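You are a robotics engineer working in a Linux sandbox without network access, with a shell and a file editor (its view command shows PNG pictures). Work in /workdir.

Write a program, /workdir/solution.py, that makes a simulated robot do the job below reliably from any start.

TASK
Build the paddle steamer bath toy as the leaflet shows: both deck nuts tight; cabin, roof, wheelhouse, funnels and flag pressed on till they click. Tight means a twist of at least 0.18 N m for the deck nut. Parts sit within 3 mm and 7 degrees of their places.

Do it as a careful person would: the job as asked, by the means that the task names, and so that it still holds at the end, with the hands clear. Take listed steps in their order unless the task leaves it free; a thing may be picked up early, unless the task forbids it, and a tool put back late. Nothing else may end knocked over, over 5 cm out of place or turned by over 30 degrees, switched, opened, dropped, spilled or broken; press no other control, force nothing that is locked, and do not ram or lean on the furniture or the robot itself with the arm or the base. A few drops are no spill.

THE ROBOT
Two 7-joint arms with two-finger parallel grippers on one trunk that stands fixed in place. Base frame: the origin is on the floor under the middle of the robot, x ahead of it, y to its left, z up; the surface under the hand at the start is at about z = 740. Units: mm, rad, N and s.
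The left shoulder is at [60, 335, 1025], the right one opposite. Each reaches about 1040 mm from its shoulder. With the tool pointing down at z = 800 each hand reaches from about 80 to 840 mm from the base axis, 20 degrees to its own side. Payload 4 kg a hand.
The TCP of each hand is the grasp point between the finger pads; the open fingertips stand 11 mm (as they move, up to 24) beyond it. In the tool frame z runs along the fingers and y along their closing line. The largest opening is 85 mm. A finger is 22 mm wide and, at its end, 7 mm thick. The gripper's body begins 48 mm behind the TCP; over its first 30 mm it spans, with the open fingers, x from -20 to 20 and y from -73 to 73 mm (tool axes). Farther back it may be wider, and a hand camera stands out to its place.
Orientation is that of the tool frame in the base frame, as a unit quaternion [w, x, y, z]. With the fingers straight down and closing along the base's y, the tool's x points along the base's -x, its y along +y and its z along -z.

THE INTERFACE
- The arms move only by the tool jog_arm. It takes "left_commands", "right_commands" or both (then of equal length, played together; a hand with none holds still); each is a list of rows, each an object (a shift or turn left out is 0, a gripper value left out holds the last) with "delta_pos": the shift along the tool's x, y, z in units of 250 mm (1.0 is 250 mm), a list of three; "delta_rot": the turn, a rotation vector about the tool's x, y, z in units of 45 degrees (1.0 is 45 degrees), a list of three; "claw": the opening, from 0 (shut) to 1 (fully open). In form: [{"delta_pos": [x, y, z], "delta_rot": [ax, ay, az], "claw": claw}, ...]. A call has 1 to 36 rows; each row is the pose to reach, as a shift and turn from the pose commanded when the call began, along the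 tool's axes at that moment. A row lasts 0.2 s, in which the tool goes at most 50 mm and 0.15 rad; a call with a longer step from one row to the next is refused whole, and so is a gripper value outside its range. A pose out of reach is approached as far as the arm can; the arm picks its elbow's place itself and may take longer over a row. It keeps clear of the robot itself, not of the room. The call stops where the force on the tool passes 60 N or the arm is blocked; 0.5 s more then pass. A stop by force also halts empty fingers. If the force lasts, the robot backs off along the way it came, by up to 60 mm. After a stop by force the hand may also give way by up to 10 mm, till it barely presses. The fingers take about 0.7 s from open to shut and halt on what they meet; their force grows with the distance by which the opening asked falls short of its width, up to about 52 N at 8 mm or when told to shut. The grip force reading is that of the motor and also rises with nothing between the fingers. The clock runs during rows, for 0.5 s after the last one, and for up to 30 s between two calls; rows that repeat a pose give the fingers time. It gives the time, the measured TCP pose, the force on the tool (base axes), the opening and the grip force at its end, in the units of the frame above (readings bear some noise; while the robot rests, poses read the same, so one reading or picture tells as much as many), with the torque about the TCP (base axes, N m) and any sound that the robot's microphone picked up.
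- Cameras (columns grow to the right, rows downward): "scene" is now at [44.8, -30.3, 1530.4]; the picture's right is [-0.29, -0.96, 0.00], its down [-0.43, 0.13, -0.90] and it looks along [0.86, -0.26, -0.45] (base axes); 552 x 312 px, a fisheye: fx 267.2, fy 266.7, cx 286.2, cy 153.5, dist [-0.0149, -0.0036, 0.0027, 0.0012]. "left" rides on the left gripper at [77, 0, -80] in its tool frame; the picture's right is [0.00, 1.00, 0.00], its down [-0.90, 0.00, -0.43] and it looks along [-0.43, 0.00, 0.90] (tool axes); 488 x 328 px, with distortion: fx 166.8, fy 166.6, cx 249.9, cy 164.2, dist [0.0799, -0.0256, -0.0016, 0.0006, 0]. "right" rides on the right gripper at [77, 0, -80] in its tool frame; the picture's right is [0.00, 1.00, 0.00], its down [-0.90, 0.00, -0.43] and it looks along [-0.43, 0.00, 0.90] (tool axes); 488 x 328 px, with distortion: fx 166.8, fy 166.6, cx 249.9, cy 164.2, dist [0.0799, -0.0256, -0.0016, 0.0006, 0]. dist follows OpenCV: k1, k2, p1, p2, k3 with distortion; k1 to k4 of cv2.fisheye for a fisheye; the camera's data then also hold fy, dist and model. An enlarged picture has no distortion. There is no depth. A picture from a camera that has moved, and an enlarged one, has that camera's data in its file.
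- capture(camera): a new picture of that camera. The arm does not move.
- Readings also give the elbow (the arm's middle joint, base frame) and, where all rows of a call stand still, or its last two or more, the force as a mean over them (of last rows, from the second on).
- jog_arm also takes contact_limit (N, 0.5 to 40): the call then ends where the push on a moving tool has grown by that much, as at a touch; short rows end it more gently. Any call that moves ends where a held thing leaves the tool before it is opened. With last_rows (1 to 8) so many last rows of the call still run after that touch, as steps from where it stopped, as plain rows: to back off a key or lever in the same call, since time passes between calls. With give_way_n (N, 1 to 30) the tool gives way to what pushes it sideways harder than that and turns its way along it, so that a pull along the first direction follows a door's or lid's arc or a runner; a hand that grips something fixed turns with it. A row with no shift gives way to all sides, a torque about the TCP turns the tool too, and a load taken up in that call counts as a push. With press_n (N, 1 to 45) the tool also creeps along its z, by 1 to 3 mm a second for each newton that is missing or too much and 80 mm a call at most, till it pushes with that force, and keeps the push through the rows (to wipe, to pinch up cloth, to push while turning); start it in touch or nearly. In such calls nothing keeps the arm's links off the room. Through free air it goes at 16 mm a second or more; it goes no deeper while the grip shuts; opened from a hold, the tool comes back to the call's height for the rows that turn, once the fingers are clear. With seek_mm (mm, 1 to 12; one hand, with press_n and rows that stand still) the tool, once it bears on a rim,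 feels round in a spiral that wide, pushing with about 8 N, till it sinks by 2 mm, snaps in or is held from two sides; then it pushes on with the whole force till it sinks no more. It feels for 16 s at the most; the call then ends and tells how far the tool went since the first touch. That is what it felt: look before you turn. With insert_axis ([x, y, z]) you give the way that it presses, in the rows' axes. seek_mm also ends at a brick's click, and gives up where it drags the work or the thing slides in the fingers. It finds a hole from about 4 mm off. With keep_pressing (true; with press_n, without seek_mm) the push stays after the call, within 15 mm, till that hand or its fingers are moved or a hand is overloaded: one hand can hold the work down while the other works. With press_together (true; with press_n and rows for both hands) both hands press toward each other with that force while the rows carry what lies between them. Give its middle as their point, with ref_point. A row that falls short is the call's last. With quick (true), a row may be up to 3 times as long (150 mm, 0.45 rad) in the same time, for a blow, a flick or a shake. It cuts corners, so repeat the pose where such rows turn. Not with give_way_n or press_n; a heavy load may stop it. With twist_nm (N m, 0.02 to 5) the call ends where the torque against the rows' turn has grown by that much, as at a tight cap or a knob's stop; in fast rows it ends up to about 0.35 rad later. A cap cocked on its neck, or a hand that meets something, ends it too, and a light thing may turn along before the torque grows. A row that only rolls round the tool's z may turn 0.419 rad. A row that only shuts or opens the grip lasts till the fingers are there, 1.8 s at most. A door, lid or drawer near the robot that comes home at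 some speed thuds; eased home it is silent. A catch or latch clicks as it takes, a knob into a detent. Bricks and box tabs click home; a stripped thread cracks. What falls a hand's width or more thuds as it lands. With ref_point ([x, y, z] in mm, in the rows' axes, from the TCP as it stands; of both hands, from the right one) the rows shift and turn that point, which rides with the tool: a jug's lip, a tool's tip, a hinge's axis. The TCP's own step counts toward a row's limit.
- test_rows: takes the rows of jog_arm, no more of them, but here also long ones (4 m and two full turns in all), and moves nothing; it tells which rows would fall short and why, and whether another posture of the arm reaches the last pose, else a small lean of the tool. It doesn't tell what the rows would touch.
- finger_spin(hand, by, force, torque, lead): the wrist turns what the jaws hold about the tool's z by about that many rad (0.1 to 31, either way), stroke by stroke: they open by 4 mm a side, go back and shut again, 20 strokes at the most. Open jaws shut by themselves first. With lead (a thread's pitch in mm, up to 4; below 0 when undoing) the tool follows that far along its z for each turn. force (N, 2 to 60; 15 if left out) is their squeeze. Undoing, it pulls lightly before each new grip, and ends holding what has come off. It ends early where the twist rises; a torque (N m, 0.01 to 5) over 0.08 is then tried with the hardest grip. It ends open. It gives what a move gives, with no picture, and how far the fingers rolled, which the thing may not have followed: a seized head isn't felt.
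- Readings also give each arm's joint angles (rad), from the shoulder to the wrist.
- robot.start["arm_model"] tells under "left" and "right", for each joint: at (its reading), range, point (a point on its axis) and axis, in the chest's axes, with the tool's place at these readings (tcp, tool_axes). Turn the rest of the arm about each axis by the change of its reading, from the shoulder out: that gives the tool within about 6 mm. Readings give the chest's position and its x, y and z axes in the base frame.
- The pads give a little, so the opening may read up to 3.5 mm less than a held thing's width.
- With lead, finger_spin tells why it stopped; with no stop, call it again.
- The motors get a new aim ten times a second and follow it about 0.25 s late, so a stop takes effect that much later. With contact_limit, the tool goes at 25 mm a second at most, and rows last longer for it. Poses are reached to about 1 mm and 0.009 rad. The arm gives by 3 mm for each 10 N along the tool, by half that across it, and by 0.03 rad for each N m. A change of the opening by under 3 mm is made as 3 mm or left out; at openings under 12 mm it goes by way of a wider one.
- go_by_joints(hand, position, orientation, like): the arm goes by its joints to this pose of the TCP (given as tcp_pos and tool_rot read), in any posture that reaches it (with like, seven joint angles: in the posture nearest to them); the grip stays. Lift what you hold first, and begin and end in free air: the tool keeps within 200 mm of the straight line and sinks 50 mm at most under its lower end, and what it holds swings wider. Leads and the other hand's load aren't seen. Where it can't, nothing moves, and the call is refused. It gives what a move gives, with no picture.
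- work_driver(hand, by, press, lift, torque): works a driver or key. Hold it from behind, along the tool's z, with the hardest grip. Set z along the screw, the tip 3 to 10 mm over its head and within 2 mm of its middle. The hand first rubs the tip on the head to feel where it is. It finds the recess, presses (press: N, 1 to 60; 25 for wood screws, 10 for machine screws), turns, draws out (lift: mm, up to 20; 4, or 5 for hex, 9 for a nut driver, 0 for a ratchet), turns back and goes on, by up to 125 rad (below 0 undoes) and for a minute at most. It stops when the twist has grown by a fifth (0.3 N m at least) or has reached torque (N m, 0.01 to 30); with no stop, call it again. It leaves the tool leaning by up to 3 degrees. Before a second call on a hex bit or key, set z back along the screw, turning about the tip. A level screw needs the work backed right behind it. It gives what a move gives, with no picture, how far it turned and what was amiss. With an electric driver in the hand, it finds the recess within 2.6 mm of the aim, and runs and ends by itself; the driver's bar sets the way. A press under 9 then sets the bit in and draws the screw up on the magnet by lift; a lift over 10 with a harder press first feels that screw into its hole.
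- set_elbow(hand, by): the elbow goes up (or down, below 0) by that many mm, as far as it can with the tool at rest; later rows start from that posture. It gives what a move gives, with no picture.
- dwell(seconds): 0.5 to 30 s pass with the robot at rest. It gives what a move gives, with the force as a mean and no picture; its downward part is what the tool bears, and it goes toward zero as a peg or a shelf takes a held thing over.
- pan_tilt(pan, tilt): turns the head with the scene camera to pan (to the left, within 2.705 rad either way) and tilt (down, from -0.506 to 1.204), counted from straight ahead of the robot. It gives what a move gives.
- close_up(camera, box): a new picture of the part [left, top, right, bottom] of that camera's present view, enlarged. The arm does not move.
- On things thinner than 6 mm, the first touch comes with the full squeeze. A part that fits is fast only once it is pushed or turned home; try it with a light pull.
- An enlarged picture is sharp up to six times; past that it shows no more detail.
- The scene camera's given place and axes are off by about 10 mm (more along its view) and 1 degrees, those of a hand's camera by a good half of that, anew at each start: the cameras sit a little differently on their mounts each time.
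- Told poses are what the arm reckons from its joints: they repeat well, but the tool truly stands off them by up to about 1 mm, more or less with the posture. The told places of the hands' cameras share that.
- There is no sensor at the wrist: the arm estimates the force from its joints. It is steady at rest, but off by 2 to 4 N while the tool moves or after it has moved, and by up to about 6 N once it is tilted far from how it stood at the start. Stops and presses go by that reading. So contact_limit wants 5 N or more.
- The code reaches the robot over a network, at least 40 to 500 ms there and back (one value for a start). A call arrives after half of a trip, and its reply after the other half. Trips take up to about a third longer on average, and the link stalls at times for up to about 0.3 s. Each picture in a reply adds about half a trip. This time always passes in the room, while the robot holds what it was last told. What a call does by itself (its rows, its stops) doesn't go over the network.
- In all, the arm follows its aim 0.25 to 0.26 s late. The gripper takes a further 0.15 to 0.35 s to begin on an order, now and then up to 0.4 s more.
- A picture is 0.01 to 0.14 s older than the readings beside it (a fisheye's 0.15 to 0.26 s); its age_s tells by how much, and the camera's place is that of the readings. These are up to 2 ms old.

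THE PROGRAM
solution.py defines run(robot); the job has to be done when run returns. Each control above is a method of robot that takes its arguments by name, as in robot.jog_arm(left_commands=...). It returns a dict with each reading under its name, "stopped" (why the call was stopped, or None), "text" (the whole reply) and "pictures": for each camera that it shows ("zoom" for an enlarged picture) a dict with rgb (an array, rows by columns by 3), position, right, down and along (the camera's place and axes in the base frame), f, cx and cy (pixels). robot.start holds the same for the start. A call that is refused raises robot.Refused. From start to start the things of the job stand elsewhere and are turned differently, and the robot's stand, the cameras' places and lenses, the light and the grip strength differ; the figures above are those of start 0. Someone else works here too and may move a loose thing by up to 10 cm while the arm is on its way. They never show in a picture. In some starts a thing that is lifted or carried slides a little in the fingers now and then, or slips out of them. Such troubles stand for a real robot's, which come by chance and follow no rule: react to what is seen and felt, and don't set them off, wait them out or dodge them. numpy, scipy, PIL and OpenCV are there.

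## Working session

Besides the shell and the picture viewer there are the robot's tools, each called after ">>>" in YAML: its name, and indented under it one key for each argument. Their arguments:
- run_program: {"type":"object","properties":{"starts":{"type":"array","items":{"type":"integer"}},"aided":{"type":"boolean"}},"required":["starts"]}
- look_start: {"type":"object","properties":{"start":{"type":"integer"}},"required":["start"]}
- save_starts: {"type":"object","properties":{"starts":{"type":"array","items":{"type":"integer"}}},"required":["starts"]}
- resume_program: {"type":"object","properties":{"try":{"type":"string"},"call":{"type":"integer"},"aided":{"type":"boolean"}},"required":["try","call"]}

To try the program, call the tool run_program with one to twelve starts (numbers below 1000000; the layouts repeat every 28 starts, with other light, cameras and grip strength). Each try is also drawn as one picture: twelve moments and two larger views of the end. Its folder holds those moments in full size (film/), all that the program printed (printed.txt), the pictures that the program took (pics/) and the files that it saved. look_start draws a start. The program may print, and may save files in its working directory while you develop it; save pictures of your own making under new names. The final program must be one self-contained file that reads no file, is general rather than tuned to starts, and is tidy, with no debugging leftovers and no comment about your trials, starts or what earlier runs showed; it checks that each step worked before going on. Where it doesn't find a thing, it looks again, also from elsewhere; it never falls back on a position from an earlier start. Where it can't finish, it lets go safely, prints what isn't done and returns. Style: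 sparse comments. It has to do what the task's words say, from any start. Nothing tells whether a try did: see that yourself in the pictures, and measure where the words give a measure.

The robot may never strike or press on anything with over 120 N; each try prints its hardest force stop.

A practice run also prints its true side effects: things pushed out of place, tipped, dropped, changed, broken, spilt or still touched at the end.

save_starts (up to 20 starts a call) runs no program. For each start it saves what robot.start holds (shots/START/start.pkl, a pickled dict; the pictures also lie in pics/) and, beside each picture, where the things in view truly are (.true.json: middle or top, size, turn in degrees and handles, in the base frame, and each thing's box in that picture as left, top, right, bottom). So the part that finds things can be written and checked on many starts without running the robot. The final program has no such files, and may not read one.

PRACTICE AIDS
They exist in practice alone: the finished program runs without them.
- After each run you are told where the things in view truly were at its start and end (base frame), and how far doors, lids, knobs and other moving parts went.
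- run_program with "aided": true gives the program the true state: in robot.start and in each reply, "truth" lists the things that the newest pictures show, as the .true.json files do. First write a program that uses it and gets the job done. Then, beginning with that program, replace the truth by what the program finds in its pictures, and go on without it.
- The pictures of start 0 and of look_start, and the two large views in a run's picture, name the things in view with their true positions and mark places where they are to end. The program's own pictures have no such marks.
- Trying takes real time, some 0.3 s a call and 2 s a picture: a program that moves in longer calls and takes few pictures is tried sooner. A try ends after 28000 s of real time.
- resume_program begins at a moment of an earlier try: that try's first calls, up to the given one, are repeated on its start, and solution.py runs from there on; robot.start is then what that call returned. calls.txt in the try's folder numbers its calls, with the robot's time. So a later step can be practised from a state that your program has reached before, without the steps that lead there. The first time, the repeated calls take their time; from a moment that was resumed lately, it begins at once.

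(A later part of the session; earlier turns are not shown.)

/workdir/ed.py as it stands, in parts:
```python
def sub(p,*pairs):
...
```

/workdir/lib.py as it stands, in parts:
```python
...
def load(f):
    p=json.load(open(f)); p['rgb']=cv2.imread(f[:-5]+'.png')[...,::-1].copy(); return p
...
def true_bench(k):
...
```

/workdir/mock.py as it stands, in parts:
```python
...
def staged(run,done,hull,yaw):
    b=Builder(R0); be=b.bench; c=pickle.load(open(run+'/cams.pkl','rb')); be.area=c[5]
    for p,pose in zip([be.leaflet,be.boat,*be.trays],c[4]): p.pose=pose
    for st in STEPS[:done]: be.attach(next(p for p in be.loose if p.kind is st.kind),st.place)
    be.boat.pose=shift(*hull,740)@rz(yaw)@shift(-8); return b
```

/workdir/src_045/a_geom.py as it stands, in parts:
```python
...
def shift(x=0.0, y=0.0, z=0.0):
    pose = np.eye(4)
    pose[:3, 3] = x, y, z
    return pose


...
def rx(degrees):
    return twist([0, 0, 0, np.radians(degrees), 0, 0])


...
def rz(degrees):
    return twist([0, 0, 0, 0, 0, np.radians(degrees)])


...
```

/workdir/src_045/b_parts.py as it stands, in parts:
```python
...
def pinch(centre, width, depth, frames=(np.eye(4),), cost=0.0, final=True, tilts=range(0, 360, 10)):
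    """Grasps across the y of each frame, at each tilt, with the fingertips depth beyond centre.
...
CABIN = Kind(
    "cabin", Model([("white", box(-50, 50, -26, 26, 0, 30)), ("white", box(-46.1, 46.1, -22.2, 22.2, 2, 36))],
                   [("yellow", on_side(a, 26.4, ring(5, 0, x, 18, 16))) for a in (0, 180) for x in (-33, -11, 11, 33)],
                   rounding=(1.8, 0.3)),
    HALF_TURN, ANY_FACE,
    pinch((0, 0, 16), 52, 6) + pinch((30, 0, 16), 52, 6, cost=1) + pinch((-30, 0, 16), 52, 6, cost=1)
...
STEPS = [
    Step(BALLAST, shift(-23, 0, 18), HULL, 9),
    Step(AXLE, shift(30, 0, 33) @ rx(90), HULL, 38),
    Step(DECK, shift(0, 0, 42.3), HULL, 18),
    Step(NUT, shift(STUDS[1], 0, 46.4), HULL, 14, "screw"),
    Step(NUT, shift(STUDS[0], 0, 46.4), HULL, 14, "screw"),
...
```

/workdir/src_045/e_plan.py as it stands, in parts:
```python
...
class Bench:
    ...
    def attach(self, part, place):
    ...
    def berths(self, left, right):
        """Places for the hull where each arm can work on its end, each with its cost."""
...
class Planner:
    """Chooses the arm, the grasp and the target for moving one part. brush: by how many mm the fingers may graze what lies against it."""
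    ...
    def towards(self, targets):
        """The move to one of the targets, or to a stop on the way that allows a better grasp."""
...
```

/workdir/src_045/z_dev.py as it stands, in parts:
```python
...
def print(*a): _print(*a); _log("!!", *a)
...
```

```bash
cd /workdir && for r in 025_start148 025_start149 030_start162 024_start162; do echo == $r; grep -m1 -A16 "plan cabin right False" runs/$r/log.txt | cut -c1-200; done; cat ed.py; cat build.py
```

```text
== 025_start148
#188 plan cabin right False 14.24 57.7 62.7 71.7 [875.5 -300.2 770.9 0.04 -0.36 0.00 -81.3] [752.0 -125.3 771.0 0.35 -0.00 0.00 -0.00]
  c288 jog l 250.5 521.1 998.8 F 1 -1 -1 o 85.0 0 
  c290 jog r 874.8 -300.0 821.0 F 1 1 0 o 85.0 0 
#192 spot cabin 0.86 1.00 <880.6 -299.5 740.6 h 99.4 1.3 6.3>
#194 refine cabin 0.72 <880.8 -299.4 740.5 h 99.2 0.1 16.1> 0.86 <880.5 -299.7 741.0 h 99.4 1.8 9.8>
#194 plan cabin right False 13.23 57.7 66.7 71.7 [876.1 -300.4 772.2 0.05 -0.31 0.00 -80.6] [752.0 -125.3 771.0 0.35 -0.00 0.00 -0.00]
  c292 jog r 874.8 -300.0 821.4 F 1 1 0 o 67.0 0 
  c293 jog r 875.5 -300.3 806.4 F 1 -0 2 o 67.0 0 
  c294 jog r contact=7 875.6 -300.1 768.3 F -0 0 2 o 67.0 0 
#196 refine cabin 0.70 <880.7 -299.5 740.7 h 99.2 0.1 150.2> 0.69 <880.8 -299.5 740.8 h 99.2 0.3 164.2>
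  c296 jog r 876.5 -300.3 774.0 F -0 -1 7 o 55.4 52 
#196 off <-0.1 0.3 -2.9 r 1.7 0.2 0.0>
  c297 jog r 876.5 -300.3 774.0 F 0 -0 4 o 55.4 52 
  c298 jog r 876.6 -300.4 821.2 F 3 1 -1 o 54.4 48 
  c300 jog r 750.6 -126.6 821.8 F 1 -0 -2 o 54.4 47 
#197 hold 0.54 1.00 <0.1 1.8 3.5 r 0.1 -0.1 -0.1>
  c302 jog r 752.6 -122.8 796.7 F 1 1 -1 o 54.4 47 
== 025_start149
#194 plan cabin right False 11.17 57.7 66.7 71.7 [878.7 -318.4 770.9 0.03 -0.36 0.00 -83.6] [750.2 26.2 771.0 0.25 -0.25 0.00 -45.0]
  c286 jog l 250.3 520.0 999.8 F 2 -1 0 o 84.9 0 
  c288 jog r 873.8 -315.5 840.1 F 0 0 0 o 85.2 0 
  c289 jog r 878.6 -318.6 819.0 F 0 -0 1 o 85.2 0 
#197 spot cabin 0.79 1.00 <883.8 -316.0 740.2 h 96.6 0.7 -18.4>
#199 refine cabin 0.78 <883.9 -316.1 740.3 h 96.5 0.1 -34.5> 0.79 <883.7 -316.1 740.3 h 96.6 0.8 -15.4>
#199 plan cabin right False 10.54 57.7 66.7 71.7 [878.6 -316.7 771.3 0.04 -0.35 0.00 -83.5] [750.2 26.2 771.0 0.25 -0.25 0.00 -45.0]
  c291 jog r 878.7 -318.6 819.4 F 0 -0 1 o 67.3 0 
  c292 jog r 877.8 -316.5 806.1 F 0 -1 1 o 67.3 0 
  c293 jog r contact=7 878.0 -316.0 768.5 F -1 0 5 o 67.6 1 
#201 refine cabin 0.73 <883.9 -315.9 740.0 h 96.5 0.0 -65.2> 0.71 <883.8 -315.9 740.0 h 96.5 0.1 -15.3>
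  c295 jog r 878.4 -316.5 769.4 F 1 1 4 o 57.7 44 
#201 off <0.1 -0.3 -1.8 r -0.2 -0.0 0.2>
  c296 jog r 877.9 -315.9 815.7 F -1 -0 1 o 56.7 39 
  c298 jog r 751.2 26.5 822.1 F 0 1 0 o 56.7 40 
#202 hold 0.66 0.94 <0.1 0.2 1.7 r 2.1 -0.2 0.1>
  c300 jog r 750.6 27.1 796.5 F 2 -1 0 o 56.7 40 
== 030_start162
#220 plan cabin right False 13.09 57.7 71.7 71.7 [835.0 -209.4 770.8 0.00 -0.36 0.00 -90.4] [676.0 -455.3 771.0 0.35 -0.00 0.00 0.00]
  c370 jog l 251.6 522.7 1000.3 F 1 -1 -1 o 85.1 0 
  c372 jog r 801.5 -175.2 846.4 F -0 -1 -1 o 85.1 0 
  c373 jog r 834.2 -209.3 821.7 F 0 -3 -0 o 85.1 0 
#224 spot cabin 0.87 1.00 <838.2 -209.2 743.9 h 90.5 1.6 1.8>
#226 refine cabin 0.87 <838.6 -209.1 743.8 h 90.4 0.1 22.8> 0.86 <838.1 -209.2 743.9 h 90.5 1.8 0.5>
#226 plan cabin right False 12.80 57.7 71.7 71.7 [833.3 -209.1 774.8 0.00 -0.35 0.00 -89.6] [742.2 -453.8 771.0 0.25 -0.25 0.00 -45.0]
  c375 jog r 834.3 -209.3 821.9 F 0 -3 -0 o 72.3 0 
  c376 jog r 832.4 -208.8 808.9 F 0 -0 1 o 72.3 0 
  c377 jog r contact=7 833.0 -208.4 772.5 F -3 -2 6 o 73.0 1 
#228 refine cabin 0.77 <838.6 -209.0 743.8 h 90.4 0.1 -9.5> 0.79 <838.5 -208.8 743.6 h 90.6 1.0 -9.1>
  c379 jog r 834.2 -208.1 774.6 F 0 -2 7 o 57.6 41 
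#228 off <-0.1 0.1 -1.4 r 0.0 -0.2 -0.0>
  c380 jog r 833.9 -208.0 775.6 F 0 -1 3 o 57.3 40 
  c381 jog r 833.2 -208.3 823.8 F 2 0 -1 o 57.3 40 
  c383 jog r 743.3 -454.2 820.2 F -0 -1 1 o 57.0 39 
#229 hold 0.80 0.94 <1.1 0.3 1.8 r 2.1 -0.2 -0.8>
== 024_start162
#196 plan cabin right False 11.13 57.7 71.7 71.7 [835.9 -208.9 770.9 0.00 -0.36 0.00 89.8] [754.2 -13.78 771.0 0.25 -0.25 0.00 135.0]
  c290 jog l 250.9 519.7 1002.4 F 2 -2 -1 o 85.1 0 
  c292 jog r 828.0 -199.9 842.4 F -0 1 1 o 85.1 0 
  c293 jog r 836.0 -208.7 821.0 F 1 -0 1 o 85.1 0 
#201 spot cabin 0.91 1.00 <838.5 -210.0 744.1 h 90.2 1.7 21.8>
#203 refine cabin 0.85 <838.8 -210.2 743.9 h 90.5 0.1 -17.7> 0.91 <838.4 -210.0 744.2 h 90.2 1.9 22.1>
#203 plan cabin right False 10.67 57.7 71.7 71.7 [833.6 -210.2 774.9 0.00 -0.35 0.00 90.5] [754.2 -13.78 771.0 0.25 -0.25 0.00 135.0]
  c295 jog r 836.1 -208.6 821.2 F 0 -0 1 o 72.3 0 
  c296 jog r 832.6 -209.8 809.1 F 2 -1 1 o 72.3 0 
  c297 jog r contact=7 833.3 -209.7 772.4 F -1 -3 6 o 72.3 2 
#205 refine cabin 0.75 <838.8 -210.1 744.2 h 90.5 0.1 -17.0> 0.74 <838.7 -210.1 744.2 h 90.4 0.5 2.0>
  c299 jog r 834.3 -209.2 774.0 F -0 -1 6 o 57.9 42 
#205 off <-0.0 0.2 -1.9 r -0.2 0.1 0.2>
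  c300 jog r 832.7 -209.8 818.8 F -0 -0 -0 o 57.0 40 
  c302 jog r 754.8 -14.2 820.2 F 0 -1 1 o 57.0 39 
#206 hold 0.78 0.95 <-0.5 0.4 2.6 r -2.5 -0.3 -0.8>
  c304 jog r 753.6 -12.9 796.9 F 0 -1 2 o 57.0 40 
def sub(p,*pairs):
    import glob
    p=glob.glob('/workdir/src/'+p+'_*.py')[0] if len(p)==1 else p
    s=open(p).read()
    for a,b in zip(pairs[::2],pairs[1::2]):
        if isinstance(a,tuple):
            i=s.index(a[0]); j=s.index(a[1],i+1) if a[1] else len(s); s=s[:i]+b+s[j:]
        else:
            assert a in s,(p,a)
            s=s.replace(a,b)
    open(p,'w').write(s)
import glob,sys,re
dev=len(sys.argv)<2 or sys.argv[1]!='final'
s=''.join(open(f).read() for f in sorted(glob.glob('/workdir/src/[a-y]_*.py')))
if dev:
    for f in sys.argv[1:]: s+='\n'+open(f).read()
    s+=open('/workdir/src/z_dev.py').read()
else: s=re.sub(r'.*# DEV\n','',s)
open('/workdir/solution.py','w').write(s); compile(s,'solution.py','exec'); print(len(s.split('\n')),'lines')
```

```bash
cd /workdir && cat > t_475d.py <<'E'
import lib; from mock import *
run=glob.glob('/workdir/runs/*start475')[-1]
def show(cab,m): return None if not m else (round(float(m.cost),1),m.final,m.grasp.width,float(m.opening),fmt(cab.pose@m.grasp.tool))
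rng=np.random.default_rng(int(sys.argv[1]))
if sys.argv[2]=='475':
  for i in range(5):
    b=staged(run,5,(582,-60),-107); be=b.bench
    for p,(n,pose) in zip([be.leaflet,be.boat,*be.trays,*be.loose],pickle.load(open('/tmp/b475.pkl','rb'))): p.pose=pose
    cab=next(p for p in be.loose if p.kind is CABIN)
    if i or sys.argv[1]!='0':
        cab.pose=shift(*rng.uniform(-3,3,2),rng.uniform(-.5,.5))@cab.pose@rz(rng.uniform(-2,2))@rx(rng.uniform(-1.5,1.5))
        be.leaflet.pose=shift(rng.uniform(-6,6),rng.uniform(-14,4))@be.leaflet.pose@rz(rng.uniform(-4,5))
    T=[(be.boat.pose@STEPS[5].place,0)]; m=Planner(be,b.arms,cab).towards(T); out=[show(cab,m)]
    if m and not m.final: cab.pose=m.target; out.append(show(cab,Planner(be,b.arms,cab).towards(T))[:3])
    print(*out,flush=True)
else:
  for k in map(int,sys.argv[2:]):
    w=true_bench(k); be=w.bench
    try:
        B=be.berths(*w.arms); be.boat.pose=B[0][0]
        for st in STEPS[:5]: be.attach(next(p for p in be.loose if p.kind is st.kind),st.place)
        cab=next(p for p in be.loose if p.kind is CABIN)
        print(k,show(cab,Planner(be,w.arms,cab).towards([(be.boat.pose@STEPS[5].place,0)])) if cab.pose is not None else 'unlisted',flush=True)
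    except Setback as e: print(k,e)
E
nproc
python3 t_475d.py 0 $(seq 0 13) > /tmp/a0 & python3 t_475d.py 0 $(seq 14 27) > /tmp/a1; wait
python3 - <<'E'
from ed import sub
sub('b','''    + pinch((0, 0, 16.3), 57.7, 3.6, [rx(20), rx(-20)], 3, False))''','''    + pinch((0, 0, 16.3), 57.7, 3.6, [rx(20), rx(-20)], 3, False) + pinch((0, 0, 19), 57, 3.6, [rx(20), rx(-20)], 8, False, (-10, 10)))''')
E
python3 t_475d.py 0 $(seq 0 13) > /tmp/b0 & python3 t_475d.py 0 $(seq 14 27) > /tmp/b1 & python3 t_475d.py 0 475 > /tmp/c0 & python3 t_475d.py 1 475 > /tmp/c1; wait
cat /tmp/a0 /tmp/a1 | grep -i "false\|none"; echo changed:; diff <(cat /tmp/a0 /tmp/a1) <(cat /tmp/b0 /tmp/b1); echo 475:; cat /tmp/c0 /tmp/c1
```

```text
2
2 (8.3, False, 54, 68.0, '<786.3 -258.0 776.1 h 90 172 0>')
4 (10.6, False, 57.7, 71.7, '<782.7 -308.0 775.0 h 90 160 0>')
7 (8.2, False, 54, 68.0, '<786.3 -258.0 776.1 h 90 172 0>')
8 (14.0, False, 57.7, 66.7, '<874.7 -299.8 771.0 h -81 160 9>')
9 (10.8, False, 57.7, 66.7, '<877.7 -316.7 771.0 h -83 160 7>')
10 (7.5, False, 54, 68.0, '<786.3 -308.0 776.1 h 90 172 0>')
11 (11.0, False, 57.7, 71.7, '<782.7 -308.0 775.0 h 90 160 0>')
13 (10.7, False, 57.7, 71.7, '<782.7 -358.0 775.0 h -90 160 0>')
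14 (8.3, False, 54, 68.0, '<786.3 -258.0 776.1 h -90 172 0>')
16 (8.2, False, 54, 68.0, '<786.3 -258.0 776.1 h 90 172 0>')
17 (7.2, False, 54, 68.0, '<786.3 -358.0 776.1 h -90 172 0>')
19 (7.8, False, 54, 68.0, '<786.3 -258.0 776.1 h 90 172 0>')
22 (10.6, False, 57.7, 71.7, '<832.7 -208.0 775.0 h 90 160 0>')
24 (8.3, False, 54, 68.0, '<786.3 -258.0 776.1 h 90 172 0>')
25 (9.9, False, 54, 68.0, '<786.3 -258.0 776.1 h -90 172 0>')
changed:
3c3
< 2 (8.3, False, 54, 68.0, '<786.3 -258.0 776.1 h 90 172 0>')
---
> 2 (8.3, False, 54, 68.0, '<786.3 -258.0 776.1 h -90 172 0>')
8c8
< 7 (8.2, False, 54, 68.0, '<786.3 -258.0 776.1 h 90 172 0>')
---
> 7 (8.2, False, 54, 68.0, '<786.3 -258.0 776.1 h -90 172 0>')
10c10
< 9 (10.8, False, 57.7, 66.7, '<877.7 -316.7 771.0 h -83 160 7>')
---
> 9 (10.8, False, 57.7, 66.7, '<877.7 -316.7 771.0 h 97 160 7>')
12c12
< 11 (11.0, False, 57.7, 71.7, '<782.7 -308.0 775.0 h 90 160 0>')
---
> 11 (11.0, False, 57.7, 71.7, '<782.7 -308.0 775.0 h -90 160 0>')
14,15c14,15
< 13 (10.7, False, 57.7, 71.7, '<782.7 -358.0 775.0 h -90 160 0>')
< 14 (8.3, False, 54, 68.0, '<786.3 -258.0 776.1 h -90 172 0>')
---
> 13 (10.7, False, 57.7, 71.7, '<782.7 -358.0 775.0 h 90 160 0>')
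> 14 (8.3, False, 54, 68.0, '<786.3 -258.0 776.1 h 90 172 0>')
20c20
< 19 (7.8, False, 54, 68.0, '<786.3 -258.0 776.1 h 90 172 0>')
---
> 19 (7.8, False, 54, 68.0, '<786.3 -258.0 776.1 h -90 172 0>')
25c25
< 24 (8.3, False, 54, 68.0, '<786.3 -258.0 776.1 h 90 172 0>')
---
> 24 (8.3, False, 54, 68.0, '<786.3 -258.0 776.1 h -90 172 0>')
475:
(15.5, False, 57, 71.0, '<876.6 -392.0 773.6 h -62 158 4>') (0.5, True, 52)
(5.9, True, 52, 57.0, '<863.7 -359.1 766.6 h -61 140 -59>')
(15.7, False, 57, 71.0, '<876.3 -389.5 773.9 h -64 157 3>') (0.5, True, 52)
(13.0, False, 57.7, 71.7, '<879.5 -391.4 770.7 h 118 159 2>') (2.4, True, 52)
(7.8, True, 52, 66.0, '<894.4 -409.8 767.6 h -57 140 -56>')
(15.5, False, 57, 71.0, '<877.0 -389.3 773.3 h -60 158 5>') (0.5, True, 52)
(15.5, False, 57, 71.0, '<877.2 -394.7 773.9 h -62 158 4>') (0.5, True, 52)
(4.0, True, 52, 61.0, '<875.4 -384.4 766.8 h -60 140 -59>')
(13.0, False, 57.7, 71.7, '<879.9 -390.3 770.9 h 117 159 2>') (2.4, True, 52)
(13.0, False, 57.7, 71.7, '<878.0 -390.1 771.0 h 120 159 4>') (2.4, True, 52)
```

```bash
cd /workdir && python3 build.py final && diff final_045.py solution.py; cp solution.py final_049.py && cp -r src src_049; cat chk2.py | head -40
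```

```text
2021 lines
402c402
<     + pinch((0, 0, 16.3), 57.7, 3.6, [rx(20), rx(-20)], 3, False))
---
>     + pinch((0, 0, 16.3), 57.7, 3.6, [rx(20), rx(-20)], 3, False) + pinch((0, 0, 19), 57, 3.6, [rx(20), rx(-20)], 8, False, (-10, 10)))
"""compact rows: hull x y yaw | then x y z yaw for ballast axle deck mast basket rudder nut nut cabin roof wheelhouse funnel funnel flag"""
import sys,subprocess
N='steamer hull,ballast block,paddle wheel axle,steamer deck,steamer mast,lookout basket,steamer rudder,deck nut,deck nut,steamer cabin,cabin roof,steamer wheelhouse,steamer funnel,steamer funnel,mast flag'.split(',')
out=''
for l in sys.stdin:
    if not l.strip(): continue
    k,*r=l.split(';'); assert len(r)==15
    out+=k.strip()+' : '+'; '.join('%s middle [%s, %s, %s], turned %s degrees'%(n,*x.split()) for n,x in zip(N,r))+'\n'
print(subprocess.run(['python3','chk.py'],input=out,text=True,capture_output=True).stdout)
```

>>> run_program:
  starts: [475,503,484,485,476,477,478,479]

```text
start 475: the program ran to its end; ended at 1625 s after 752 calls; force stops 0; side effects: none; picture: runs/049_start475/film.png
truly, at the start (base frame, mm): steamer hull middle [675.0, -78.0, 770.0], turned -4.0 degrees; ballast block middle [571.0, 105.0, 753.0], turned 23.0 degrees; paddle wheel axle middle [698.0, 140.0, 771.0], turned -17.0 degrees; steamer deck middle [673.0, 337.0, 754.0], turned -6.0 degrees; steamer mast middle [725.0, -448.0, 793.0], turned -90.0 degrees; lookout basket middle [660.0, -444.0, 751.0], turned -93.0 degrees; steamer rudder middle [598.0, -446.0, 771.0], turned 0.0 degrees; deck nut middle [577.0, -278.0, 752.0], turned -90.0 degrees; deck nut middle [609.0, -207.0, 748.0], turned -157.0 degrees; steamer cabin middle [882.0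, -391.0, 758.0], turned -58.0 degrees; cabin roof middle [705.0, -308.0, 754.0], turned -90.0 degrees; steamer wheelhouse middle [774.0, -384.0, 757.0], turned -99.0 degrees; steamer funnel middle [671.0, -205.0, 751.0], turned -36.0 degrees; steamer funnel middle [636.0, -303.0, 755.0], turned -63.0 degrees; mast flag middle [643.0, -264.0, 748.0], turned -156.0 degrees; grey toy tray middle [669.0, 285.0, 745.0], turned -96.0 degrees
truly, at the end (base frame, mm): steamer hull middle [584.0, -59.0, 770.0], turned -107.0 degrees; ballast block middle [593.0, -29.0, 758.0], turned 73.0 degrees; paddle wheel axle middle [577.0, -80.0, 773.0], turned -107.0 degrees; steamer deck middle [586.0, -52.0, 792.0], turned -107.0 degrees; steamer mast middle [620.0, 55.0, 836.0], turned -1.0 degrees; lookout basket middle [620.0, 55.0, 854.0], turned -96.0 degrees; steamer rudder middle [539.0, -205.0, 771.0], turned -108.0 degrees; deck nut middle [556.0, -149.0, 795.0], turned 153.0 degrees; deck nut middle [607.0, 17.0, 795.0], turned 158.0 degrees; steamer cabin middle [582.0, -66.0, 805.0], turned 73.0 degrees; cabin roof middle [582.0, -66.0, 828.0], turned -107.0 degrees; steamer wheelhouse middle [592.0, -35.0, 841.0], turned -106.0 degrees; steamer funnel middle [581.0, -68.0, 850.0], turned 177.0 degrees; steamer funnel middle [572.0, -99.0, 850.0], turned -166.0 degrees; mast flag middle [617.0, 45.0, 880.0], turned -107.0 degrees
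The steamer is built.

start 503: the program ran to its end; ended at 1958 s after 836 calls; force stops 0; side effects: none; picture: runs/049_start503/film.png
truly, at the start (base frame, mm): steamer hull middle [675.0, -78.0, 770.0], turned -4.0 degrees; ballast block middle [571.0, 105.0, 753.0], turned 23.0 degrees; paddle wheel axle middle [699.0, 139.0, 771.0], turned -17.0 degrees; steamer deck middle [674.0, 337.0, 754.0], turned -6.0 degrees; steamer mast middle [725.0, -448.0, 793.0], turned -90.0 degrees; lookout basket middle [660.0, -444.0, 751.0], turned -93.0 degrees; steamer rudder middle [598.0, -446.0, 771.0], turned 0.0 degrees; deck nut middle [577.0, -278.0, 752.0], turned -90.0 degrees; deck nut middle [609.0, -207.0, 748.0], turned -157.0 degrees; steamer cabin middle [882.0, -392.0, 758.0], turned -58.0 degrees; cabin roof middle [705.0, -308.0, 754.0], turned -90.0 degrees; steamer wheelhouse middle [774.0, -384.0, 757.0], turned -99.0 degrees; steamer funnel middle [671.0, -205.0, 751.0], turned -36.0 degrees; steamer funnel middle [636.0, -303.0, 755.0], turned -63.0 degrees; mast flag middle [643.0, -264.0, 748.0], turned -156.0 degrees; green toy tray middle [685.0, -360.0, 760.0], turned -90.0 degrees
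truly, at the end (base frame, mm): steamer hull middle [588.0, -59.0, 770.0], turned -105.0 degrees; ballast block middle [596.0, -29.0, 758.0], turned 75.0 degrees; paddle wheel axle middle [583.0, -80.0, 773.0], turned -105.0 degrees; steamer deck middle [590.0, -52.0, 792.0], turned -105.0 degrees; steamer mast middle [619.0, 56.0, 836.0], turned -49.0 degrees; lookout basket middle [619.0, 56.0, 854.0], turned -104.0 degrees; steamer rudder middle [548.0, -207.0, 771.0], turned -106.0 degrees; deck nut middle [564.0, -150.0, 795.0], turned 100.0 degrees; deck nut middle [608.0, 18.0, 795.0], turned -59.0 degrees; steamer cabin middle [586.0, -67.0, 805.0], turned 75.0 degrees; cabin roof middle [586.0, -67.0, 828.0], turned -105.0 degrees; steamer wheelhouse middle [595.0, -35.0, 841.0], turned -105.0 degrees; steamer funnel middle [586.0, -69.0, 850.0], turned -180.0 degrees; steamer funnel middle [578.0, -100.0, 850.0], turned -164.0 degrees; mast flag middle [616.0, 46.0, 880.0], turned -105.0 degrees
Trying again: the fingers missed the flag
The steamer is built.

start 484: the program ran to its end; ended at 1640 s after 819 calls; force stops 0; side effects: none; picture: runs/049_start484/film.png
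truly, at the start (base frame, mm): steamer hull middle [674.0, -4.0, 770.0], turned 168.0 degrees; ballast block middle [568.0, 174.0, 753.0], turned -63.0 degrees; paddle wheel axle middle [745.0, 217.0, 771.0], turned 164.0 degrees; steamer deck middle [684.0, 382.0, 754.0], turned 0.0 degrees; steamer mast middle [721.0, -399.0, 793.0], turned -91.0 degrees; lookout basket middle [592.0, -343.0, 751.0], turned 72.0 degrees; steamer rudder middle [674.0, -399.0, 749.0], turned 135.0 degrees; deck nut middle [589.0, -136.0, 748.0], turned -26.0 degrees; deck nut middle [580.0, -210.0, 752.0], turned 112.0 degrees; steamer cabin middle [880.0, -300.0, 758.0], turned -81.0 degrees; cabin roof middle [704.0, -258.0, 754.0], turned -91.0 degrees; steamer wheelhouse middle [783.0, -286.0, 757.0], turned 108.0 degrees; steamer funnel middle [645.0, -240.0, 755.0], turned 14.0 degrees; steamer funnel middle [712.0, -343.0, 755.0], turned -110.0 degrees; mast flag middle [673.0, -344.0, 748.0], turned 81.0 degrees; green toy tray middle [683.0, -310.0, 760.0], turned -91.0 degrees
truly, at the end (base frame, mm): steamer hull middle [647.0, 23.0, 770.0], turned -91.0 degrees; ballast block middle [647.0, 55.0, 758.0], turned 89.0 degrees; paddle wheel axle middle [647.0, 2.0, 773.0], turned -91.0 degrees; steamer deck middle [647.0, 31.0, 792.0], turned -91.0 degrees; steamer mast middle [650.0, 143.0, 836.0], turned -19.0 degrees; lookout basket middle [650.0, 143.0, 854.0], turned -148.0 degrees; steamer rudder middle [644.0, -129.0, 771.0], turned -91.0 degrees; deck nut middle [645.0, -71.0, 795.0], turned 29.0 degrees; deck nut middle [648.0, 103.0, 795.0], turned 88.0 degrees; steamer cabin middle [647.0, 16.0, 805.0], turned 89.0 degrees; cabin roof middle [647.0,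 16.0, 828.0], turned -91.0 degrees; steamer wheelhouse middle [648.0, 49.0, 841.0], turned -91.0 degrees; steamer funnel middle [647.0, 14.0, 850.0], turned 179.0 degrees; steamer funnel middle [646.0, -18.0, 850.0], turned -166.0 degrees; mast flag middle [650.0, 133.0, 880.0], turned -92.0 degrees
The steamer is built.

start 485: the program ran to its end; ended at 1577 s after 785 calls; force stops 0; side effects: none; picture: runs/049_start485/film.png
truly, at the start (base frame, mm): steamer hull middle [694.0, -88.0, 770.0], turned 172.0 degrees; ballast block middle [612.0, 232.0, 757.0], turned 101.0 degrees; paddle wheel axle middle [694.0, 192.0, 771.0], turned -176.0 degrees; steamer deck middle [681.0, 331.0, 754.0], turned 3.0 degrees; steamer mast middle [725.0, -448.0, 793.0], turned -90.0 degrees; lookout basket middle [566.0, -409.0, 751.0], turned -168.0 degrees; steamer rudder middle [598.0, -446.0, 771.0], turned 0.0 degrees; deck nut middle [595.0, -296.0, 752.0], turned 88.0 degrees; deck nut middle [669.0, -440.0, 752.0], turned 164.0 degrees; steamer cabin middle [883.0, -316.0, 758.0], turned 97.0 degrees; cabin roof middle [705.0, -308.0, 754.0], turned -90.0 degrees; steamer wheelhouse middle [804.0, -395.0, 757.0], turned -123.0 degrees; steamer funnel middle [703.0, -214.0, 751.0], turned -114.0 degrees; steamer funnel middle [733.0, -400.0, 755.0], turned 119.0 degrees; mast flag middle [653.0, -320.0, 748.0], turned -100.0 degrees; green toy tray middle [685.0, -360.0, 760.0], turned -90.0 degrees
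truly, at the end (base frame, mm): steamer hull middle [596.0, -34.0, 770.0], turned -90.0 degrees; ballast block middle [596.0, -4.0, 758.0], turned -91.0 degrees; paddle wheel axle middle [596.0, -57.0, 773.0], turned -91.0 degrees; steamer deck middle [597.0, -27.0, 792.0], turned -90.0 degrees; steamer mast middle [598.0, 86.0, 836.0], turned -78.0 degrees; lookout basket middle [597.0, 86.0, 854.0], turned 52.0 degrees; steamer rudder middle [595.0, -187.0, 771.0], turned -91.0 degrees; deck nut middle [595.0, -129.0, 795.0], turned 155.0 degrees; deck nut middle [596.0, 45.0, 795.0], turned -97.0 degrees; steamer cabin middle [596.0, -42.0, 805.0], turned 90.0 degrees; cabin roof middle [596.0, -42.0, 828.0], turned -91.0 degrees; steamer wheelhouse middle [597.0, -9.0, 841.0], turned -91.0 degrees; steamer funnel middle [596.0, -44.0, 850.0], turned -166.0 degrees; steamer funnel middle [596.0, -76.0, 850.0], turned -165.0 degrees; mast flag middle [598.0, 76.0, 880.0], turned -90.0 degrees
The steamer is built.

start 476: the program ran to its end; ended at 1626 s after 821 calls; force stops 0; side effects: none; picture: runs/049_start476/film.png
truly, at the start (base frame, mm): steamer hull middle [652.0, -35.0, 770.0], turned -9.0 degrees; ballast block middle [588.0, 243.0, 757.0], turned -79.0 degrees; paddle wheel axle middle [714.0, 277.0, 773.0], turned -80.0 degrees; steamer deck middle [699.0, 376.0, 754.0], turned 1.0 degrees; steamer mast middle [716.0, -401.0, 793.0], turned -90.0 degrees; lookout basket middle [568.0, -347.0, 751.0], turned -90.0 degrees; steamer rudder middle [669.0, -397.0, 749.0], turned -59.0 degrees; deck nut middle [588.0, -175.0, 748.0], turned 135.0 degrees; deck nut middle [568.0, -289.0, 752.0], turned -90.0 degrees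; steamer cabin middle [945.0, -292.0, 758.0], turned 25.0 degrees; cabin roof middle [731.0, -298.0, 754.0], turned -22.0 degrees; steamer wheelhouse middle [789.0, -382.0, 757.0], turned -76.0 degrees; steamer funnel middle [727.0, -213.0, 755.0], turned -87.0 degrees; steamer funnel middle [699.0, -157.0, 751.0], turned 75.0 degrees; mast flag middle [633.0, -305.0, 748.0], turned 173.0 degrees; green toy tray middle [676.0, -313.0, 760.0], turned -90.0 degrees
truly, at the end (base frame, mm): steamer hull middle [604.0, 25.0, 770.0], turned -123.0 degrees; ballast block middle [621.0, 51.0, 758.0], turned -123.0 degrees; paddle wheel axle middle [592.0, 6.0, 773.0], turned -123.0 degrees; steamer deck middle [609.0, 31.0, 792.0], turned -124.0 degrees; steamer mast middle [671.0, 124.0, 836.0], turned -28.0 degrees; lookout basket middle [671.0, 124.0, 854.0], turned 33.0 degrees; steamer rudder middle [521.0, -103.0, 771.0], turned -125.0 degrees; deck nut middle [648.0, 92.0, 795.0], turned 85.0 degrees; deck nut middle [553.0, -54.0, 795.0], turned -76.0 degrees; steamer cabin middle [600.0, 19.0, 805.0], turned 56.0 degrees; cabin roof middle [600.0, 19.0, 828.0], turned -124.0 degrees; steamer wheelhouse middle [619.0, 46.0, 841.0], turned 56.0 degrees; steamer funnel middle [599.0, 17.0, 850.0], turned 160.0 degrees; steamer funnel middle [581.0, -10.0, 850.0], turned -173.0 degrees; mast flag middle [665.0, 116.0, 880.0], turned -124.0 degrees
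The steamer is built.

start 477: the program ran to its end; ended at 2226 s after 992 calls; force stops 0; side effects: steamer rudder on the floor; picture: runs/049_start477/film.png
truly, at the start (base frame, mm): steamer hull middle [713.0, 73.0, 770.0], turned 123.0 degrees; ballast block middle [578.0, 348.0, 757.0], turned -93.0 degrees; paddle wheel axle middle [726.0, 339.0, 773.0], turned -93.0 degrees; steamer deck middle [685.0, 453.0, 754.0], turned -3.0 degrees; steamer mast middle [725.0, -348.0, 793.0], turned -90.0 degrees; lookout basket middle [577.0, -294.0, 751.0], turned -90.0 degrees; steamer rudder middle [598.0, -346.0, 771.0], turned 0.0 degrees; deck nut middle [571.0, -159.0, 752.0], turned 6.0 degrees; deck nut middle [577.0, -236.0, 752.0], turned -90.0 degrees; steamer cabin middle [788.0, -208.0, 762.0], turned -90.0 degrees; cabin roof middle [705.0, -208.0, 754.0], turned -90.0 degrees; steamer wheelhouse middle [891.0, -192.0, 753.0], turned -22.0 degrees; steamer funnel middle [720.0, -290.0, 755.0], turned -14.0 degrees; steamer funnel middle [706.0, -128.0, 751.0], turned 90.0 degrees; mast flag middle [630.0, -255.0, 748.0], turned 171.0 degrees; grey toy tray middle [684.0, 401.0, 745.0], turned -93.0 degrees
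truly, at the end (base frame, mm): steamer hull middle [587.0, 88.0, 770.0], turned -92.0 degrees; ballast block middle [588.0, 119.0, 758.0], turned -92.0 degrees; paddle wheel axle middle [585.0, 66.0, 773.0], turned 88.0 degrees; steamer deck middle [587.0, 95.0, 792.0], turned -92.0 degrees; steamer mast middle [592.0, 208.0, 836.0], turned -143.0 degrees; lookout basket middle [592.0, 208.0, 854.0], turned -61.0 degrees; steamer rudder middle [367.0, 77.0, 5.0], turned -152.0 degrees; deck nut middle [590.0, 168.0, 795.0], turned -52.0 degrees; deck nut middle [583.0, -6.0, 795.0], turned -38.0 degrees; steamer cabin middle [587.0, 80.0, 805.0], turned -92.0 degrees; cabin roof middle [587.0, 80.0, 828.0], turned -92.0 degrees; steamer wheelhouse middle [588.0, 113.0, 841.0], turned 88.0 degrees; steamer funnel middle [587.0, 78.0, 850.0], turned 178.0 degrees; steamer funnel middle [585.0, 47.0, 850.0], turned -153.0 degrees; mast flag middle [592.0, 198.0, 880.0], turned -92.0 degrees
Trying again: the fingers met something above the ballast block
Trying again: the right arm stopped in row 20 (right hand): the held thing left the tool; the commanded pose is now the measured one
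Trying again: the rudder is not where it was
Trying again: the fingers missed the rudder
Trying again: the rudder is not where it was
Trying again: the fingers missed the rudder
Trying again: the fingers missed the rudder
Trying again: the rudder is nowhere to be seen
Stopped: the rudder is not where it was. Not done: rudder, last check of the catches.

start 478: the program ran to its end; ended at 1791 s after 860 calls; force stops 0; side effects: none; picture: runs/049_start478/film.png
truly, at the start (base frame, mm): steamer hull middle [678.0, 11.0, 770.0], turned -24.0 degrees; ballast block middle [595.0, 233.0, 757.0], turned -92.0 degrees; paddle wheel axle middle [742.0, 225.0, 773.0], turned -92.0 degrees; steamer deck middle [701.0, 339.0, 754.0], turned -2.0 degrees; steamer mast middle [725.0, -398.0, 793.0], turned -90.0 degrees; lookout basket middle [577.0, -344.0, 751.0], turned -90.0 degrees; steamer rudder middle [663.0, -408.0, 752.0], turned 174.0 degrees; deck nut middle [587.0, -214.0, 752.0], turned 163.0 degrees; deck nut middle [593.0, -290.0, 752.0], turned 50.0 degrees; steamer cabin middle [788.0, -258.0, 762.0], turned -90.0 degrees; cabin roof middle [705.0, -258.0, 754.0], turned -90.0 degrees; steamer wheelhouse middle [876.0, -339.0, 753.0], turned 39.0 degrees; steamer funnel middle [701.0, -167.0, 751.0], turned -121.0 degrees; steamer funnel middle [618.0, -155.0, 751.0], turned -73.0 degrees; mast flag middle [652.0, -317.0, 748.0], turned -178.0 degrees; green toy tray middle [685.0, -310.0, 760.0], turned -90.0 degrees
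truly, at the end (base frame, mm): steamer hull middle [611.0, 14.0, 770.0], turned -121.0 degrees; ballast block middle [627.0, 40.0, 758.0], turned 59.0 degrees; paddle wheel axle middle [600.0, -5.0, 773.0], turned -121.0 degrees; steamer deck middle [616.0, 21.0, 792.0], turned -121.0 degrees; steamer mast middle [674.0, 117.0, 836.0], turned -96.0 degrees; lookout basket middle [674.0, 117.0, 854.0], turned -142.0 degrees; steamer rudder middle [533.0, -117.0, 771.0], turned -120.0 degrees; deck nut middle [563.0, -66.0, 795.0], turned 128.0 degrees; deck nut middle [652.0, 83.0, 795.0], turned -64.0 degrees; steamer cabin middle [609.0, 9.0, 805.0], turned -121.0 degrees; cabin roof middle [609.0, 9.0, 828.0], turned -121.0 degrees; steamer wheelhouse middle [626.0, 37.0, 841.0], turned 59.0 degrees; steamer funnel middle [608.0, 7.0, 850.0], turned 179.0 degrees; steamer funnel middle [591.0, -21.0, 850.0], turned -165.0 degrees; mast flag middle [669.0, 109.0, 880.0], turned -122.0 degrees
The steamer is built.

start 479: the program ran to its end; ended at 1837 s after 868 calls; force stops 0; side effects: none; picture: runs/049_start479/film.png
truly, at the start (base frame, mm): steamer hull middle [698.0, 144.0, 770.0], turned -55.0 degrees; ballast block middle [577.0, 367.0, 757.0], turned -90.0 degrees; paddle wheel axle middle [713.0, 395.0, 773.0], turned -89.0 degrees; steamer deck middle [665.0, 506.0, 754.0], turned 1.0 degrees; steamer mast middle [725.0, -298.0, 793.0], turned -90.0 degrees; lookout basket middle [630.0, -52.0, 747.0], turned 115.0 degrees; steamer rudder middle [560.0, -294.0, 751.0], turned 58.0 degrees; deck nut middle [577.0, -128.0, 752.0], turned -90.0 degrees; deck nut middle [582.0, -207.0, 752.0], turned 93.0 degrees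; steamer cabin middle [775.0, -220.0, 762.0], turned 84.0 degrees; cabin roof middle [705.0, -158.0, 754.0], turned -90.0 degrees; steamer wheelhouse middle [979.0, -176.0, 753.0], turned 46.0 degrees; steamer funnel middle [722.0, -58.0, 751.0], turned 108.0 degrees; steamer funnel middle [631.0, -253.0, 755.0], turned -146.0 degrees; mast flag middle [678.0, -251.0, 748.0], turned -19.0 degrees; green toy tray middle [685.0, -210.0, 760.0], turned -90.0 degrees
truly, at the end (base frame, mm): steamer hull middle [584.0, 129.0, 770.0], turned -107.0 degrees; ballast block middle [593.0, 158.0, 758.0], turned -107.0 degrees; paddle wheel axle middle [578.0, 107.0, 773.0], turned -107.0 degrees; steamer deck middle [587.0, 136.0, 792.0], turned -107.0 degrees; steamer mast middle [620.0, 243.0, 836.0], turned 137.0 degrees; lookout basket middle [620.0, 244.0, 854.0], turned 53.0 degrees; steamer rudder middle [539.0, -17.0, 771.0], turned -107.0 degrees; deck nut middle [607.0, 205.0, 795.0], turned 114.0 degrees; deck nut middle [557.0, 39.0, 795.0], turned -171.0 degrees; steamer cabin middle [582.0, 122.0, 805.0], turned -107.0 degrees; cabin roof middle [582.0, 122.0, 828.0], turned -107.0 degrees; steamer wheelhouse middle [592.0, 154.0, 841.0], turned 73.0 degrees; steamer funnel middle [582.0, 120.0, 850.0], turned -152.0 degrees; steamer funnel middle [572.0, 90.0, 850.0], turned -167.0 degrees; mast flag middle [617.0, 234.0, 880.0], turned -107.0 degrees
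Trying again: the fingers missed the wheelhouse
The steamer is built.
```

```bash
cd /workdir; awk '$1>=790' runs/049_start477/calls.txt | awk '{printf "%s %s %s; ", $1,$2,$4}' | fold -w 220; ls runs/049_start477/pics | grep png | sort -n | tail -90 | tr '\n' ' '
```

```text
790 1620.7 jog_arm; 791 1622.7 jog_arm; 792 1624.6 jog_arm; 793 1624.8 test_rows; 794 1629.1 jog_arm; 795 1629.2 close_up; 796 1629.4 test_rows; 797 1634.5 jog_arm; 798 1634.6 close_up; 799 1652.6 test_rows; 800 1658.8 j
og_arm; 801 1659.0 test_rows; 802 1666.2 jog_arm; 803 1666.2 close_up; 804 1666.5 close_up; 805 1667.0 test_rows; 806 1674.2 jog_arm; 807 1674.3 test_rows; 808 1680.1 jog_arm; 809 1680.2 close_up; 810 1680.4 test_rows; 8
11 1685.5 jog_arm; 812 1685.6 close_up; 813 1697.1 test_rows; 814 1699.7 jog_arm; 815 1706.9 go_by_joints; 816 1710.3 jog_arm; 817 1710.4 close_up; 818 1711.3 test_rows; 819 1718.0 jog_arm; 820 1718.2 test_rows; 821 1724
.2 jog_arm; 822 1724.3 close_up; 823 1724.9 test_rows; 824 1730.9 jog_arm; 825 1731.1 test_rows; 826 1737.8 jog_arm; 827 1737.9 close_up; 828 1740.3 jog_arm; 829 1741.4 jog_arm; 830 1745.2 jog_arm; 831 1745.3 close_up; 8
32 1746.9 jog_arm; 833 1748.3 jog_arm; 834 1750.3 jog_arm; 835 1752.1 jog_arm; 836 1752.2 test_rows; 837 1758.6 jog_arm; 838 1758.7 close_up; 839 1758.8 test_rows; 840 1764.0 jog_arm; 841 1764.1 close_up; 842 1779.8 test
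_rows; 843 1785.9 jog_arm; 844 1786.1 test_rows; 845 1793.3 jog_arm; 846 1793.4 close_up; 847 1793.6 close_up; 848 1794.1 test_rows; 849 1801.3 jog_arm; 850 1801.5 test_rows; 851 1807.2 jog_arm; 852 1807.3 close_up; 853 
1807.5 test_rows; 854 1812.7 jog_arm; 855 1812.7 close_up; 856 1825.6 test_rows; 857 1830.9 jog_arm; 858 1831.0 close_up; 859 1831.2 test_rows; 860 1836.3 jog_arm; 861 1836.4 close_up; 862 1847.9 test_rows; 863 1854.0 jo
g_arm; 864 1854.2 test_rows; 865 1859.2 jog_arm; 866 1859.2 close_up; 867 1859.4 test_rows; 868 1864.6 jog_arm; 869 1864.6 close_up; 870 1894.7 test_rows; 871 1900.7 jog_arm; 872 1900.9 test_rows; 873 1907.4 jog_arm; 874
 1907.5 close_up; 875 1909.5 jog_arm; 876 1911.0 jog_arm; 877 1914.8 jog_arm; 878 1914.9 close_up; 879 1916.5 jog_arm; 880 1917.7 jog_arm; 881 1919.7 jog_arm; 882 1921.4 jog_arm; 883 1921.5 test_rows; 884 1928.2 jog_arm;
 885 1928.2 close_up; 886 1928.4 test_rows; 887 1933.6 jog_arm; 888 1933.6 close_up; 889 1946.2 test_rows; 890 1952.4 jog_arm; 891 1952.5 test_rows; 892 1959.7 jog_arm; 893 1959.8 close_up; 894 1960.3 test_rows; 895 1962
.1 jog_arm; 896 1962.2 close_up; 897 1962.4 close_up; 898 1962.9 close_up; 899 1963.4 test_rows; 900 1971.0 jog_arm; 901 1971.1 test_rows; 902 1977.5 jog_arm; 903 1977.6 close_up; 904 1979.5 jog_arm; 905 1980.9 jog_arm; 
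906 1984.7 jog_arm; 907 1984.8 close_up; 908 1986.4 jog_arm; 909 1987.8 jog_arm; 910 1989.7 jog_arm; 911 1991.7 jog_arm; 912 1991.8 test_rows; 913 1996.2 jog_arm; 914 1996.3 close_up; 915 1996.4 test_rows; 916 2001.6 jog
_arm; 917 2001.7 close_up; 918 2013.2 test_rows; 919 2019.4 jog_arm; 920 2019.5 test_rows; 921 2024.5 jog_arm; 922 2024.6 close_up; 923 2024.7 test_rows; 924 2030.1 jog_arm; 925 2030.2 close_up; 926 2060.3 test_rows; 927
 2065.5 jog_arm; 928 2065.5 close_up; 929 2065.7 test_rows; 930 2070.9 jog_arm; 931 2070.9 close_up; 932 2088.6 test_rows; 933 2094.8 jog_arm; 934 2094.9 close_up; 935 2095.0 close_up; 936 2095.1 close_up; 937 2095.4 tes
t_rows; 938 2099.2 jog_arm; 939 2099.3 close_up; 940 2099.4 test_rows; 941 2102.6 jog_arm; 942 2102.7 close_up; 943 2102.9 test_rows; 944 2106.4 jog_arm; 945 2106.5 close_up; 946 2106.8 test_rows; 947 2109.9 jog_arm; 948
 2110.0 close_up; 949 2113.1 test_rows; 950 2118.9 jog_arm; 951 2119.0 test_rows; 952 2124.4 jog_arm; 953 2124.5 close_up; 954 2124.7 test_rows; 955 2128.3 jog_arm; 956 2128.3 close_up; 957 2133.7 test_rows; 958 2138.0 j
og_arm; 959 2138.1 close_up; 960 2138.3 test_rows; 961 2141.5 jog_arm; 962 2141.5 close_up; 963 2143.1 test_rows; 964 2146.7 jog_arm; 965 2146.7 close_up; 966 2146.9 test_rows; 967 2150.1 jog_arm; 968 2150.1 close_up; 96
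9 2150.3 test_rows; 970 2155.1 jog_arm; 971 2155.2 test_rows; 972 2160.4 jog_arm; 973 2160.5 close_up; 974 2160.7 test_rows; 975 2165.8 jog_arm; 976 2165.9 close_up; 977 2178.0 test_rows; 978 2184.2 jog_arm; 979 2184.3 t
est_rows; 980 2191.5 jog_arm; 981 2191.6 close_up; 982 2191.9 close_up; 983 2192.3 test_rows; 984 2199.5 jog_arm; 985 2199.6 test_rows; 986 2205.4 jog_arm; 987 2205.4 close_up; 988 2205.6 test_rows; 989 2210.8 jog_arm; 9
90 2210.9 close_up; 991 2220.2 test_rows; 992 2226.4 jog_arm; 762_zoom.png 764_zoom.png 765_zoom.png 767_zoom.png 768_zoom.png 770_zoom.png 771_zoom.png 773_zoom.png 774_zoom.png 779_zoom.png 780_zoom.png 781_zoom.png 784_zoom.png 788_zoom.png 794_zoom.png 796_zoom.png 797_zoom.png 799_zoom.png 800_zoom.png 803_zoom.png 804_zoom.png 809_zoom.png 810_zoom.png 811_zoom.png 812_zoom.png 813_zoom.png 818_zoom.png 819_zoom.png 820_zoom.png 824_zoom.png 831_zoom.png 832_zoom.png 833_zoom.png 838_zoom.png 842_zoom.png 854_zoom.png 857_zoom.png 862_zoom.png 863_zoom.png 868_zoom.png 871_zoom.png 877_zoom.png 882_zoom.png 887_zoom.png 891_zoom.png 898_zoom.png 901_zoom.png 906_zoom.png 907_zoom.png 913_zoom.png 916_zoom.png 919_zoom.png 922_zoom.png 927_zoom.png 930_zoom.png 936_zoom.png 940_zoom.png 947_zoom.png 950_zoom.png 955_zoom.png 958_zoom.png 959_zoom.png 960_zoom.png 965_zoom.png 969_zoom.png 976_zoom.png 980_zoom.png 985_zoom.png 988_zoom.png 991_zoom.png 994_zoom.png 997_zoom.png 998_zoom.png 999_zoom.png 1002_zoom.png 1005_zoom.png 1008_zoom.png 1012_zoom.png 1017_zoom.png 1020_zoom.png 1023_zoom.png 1026_zoom.png 1029_zoom.png 1032_zoom.png 1037_zoom.png 1040_zoom.png 1045_zoom.png 1046_zoom.png 1051_zoom.png 1054_zoom.png 
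```

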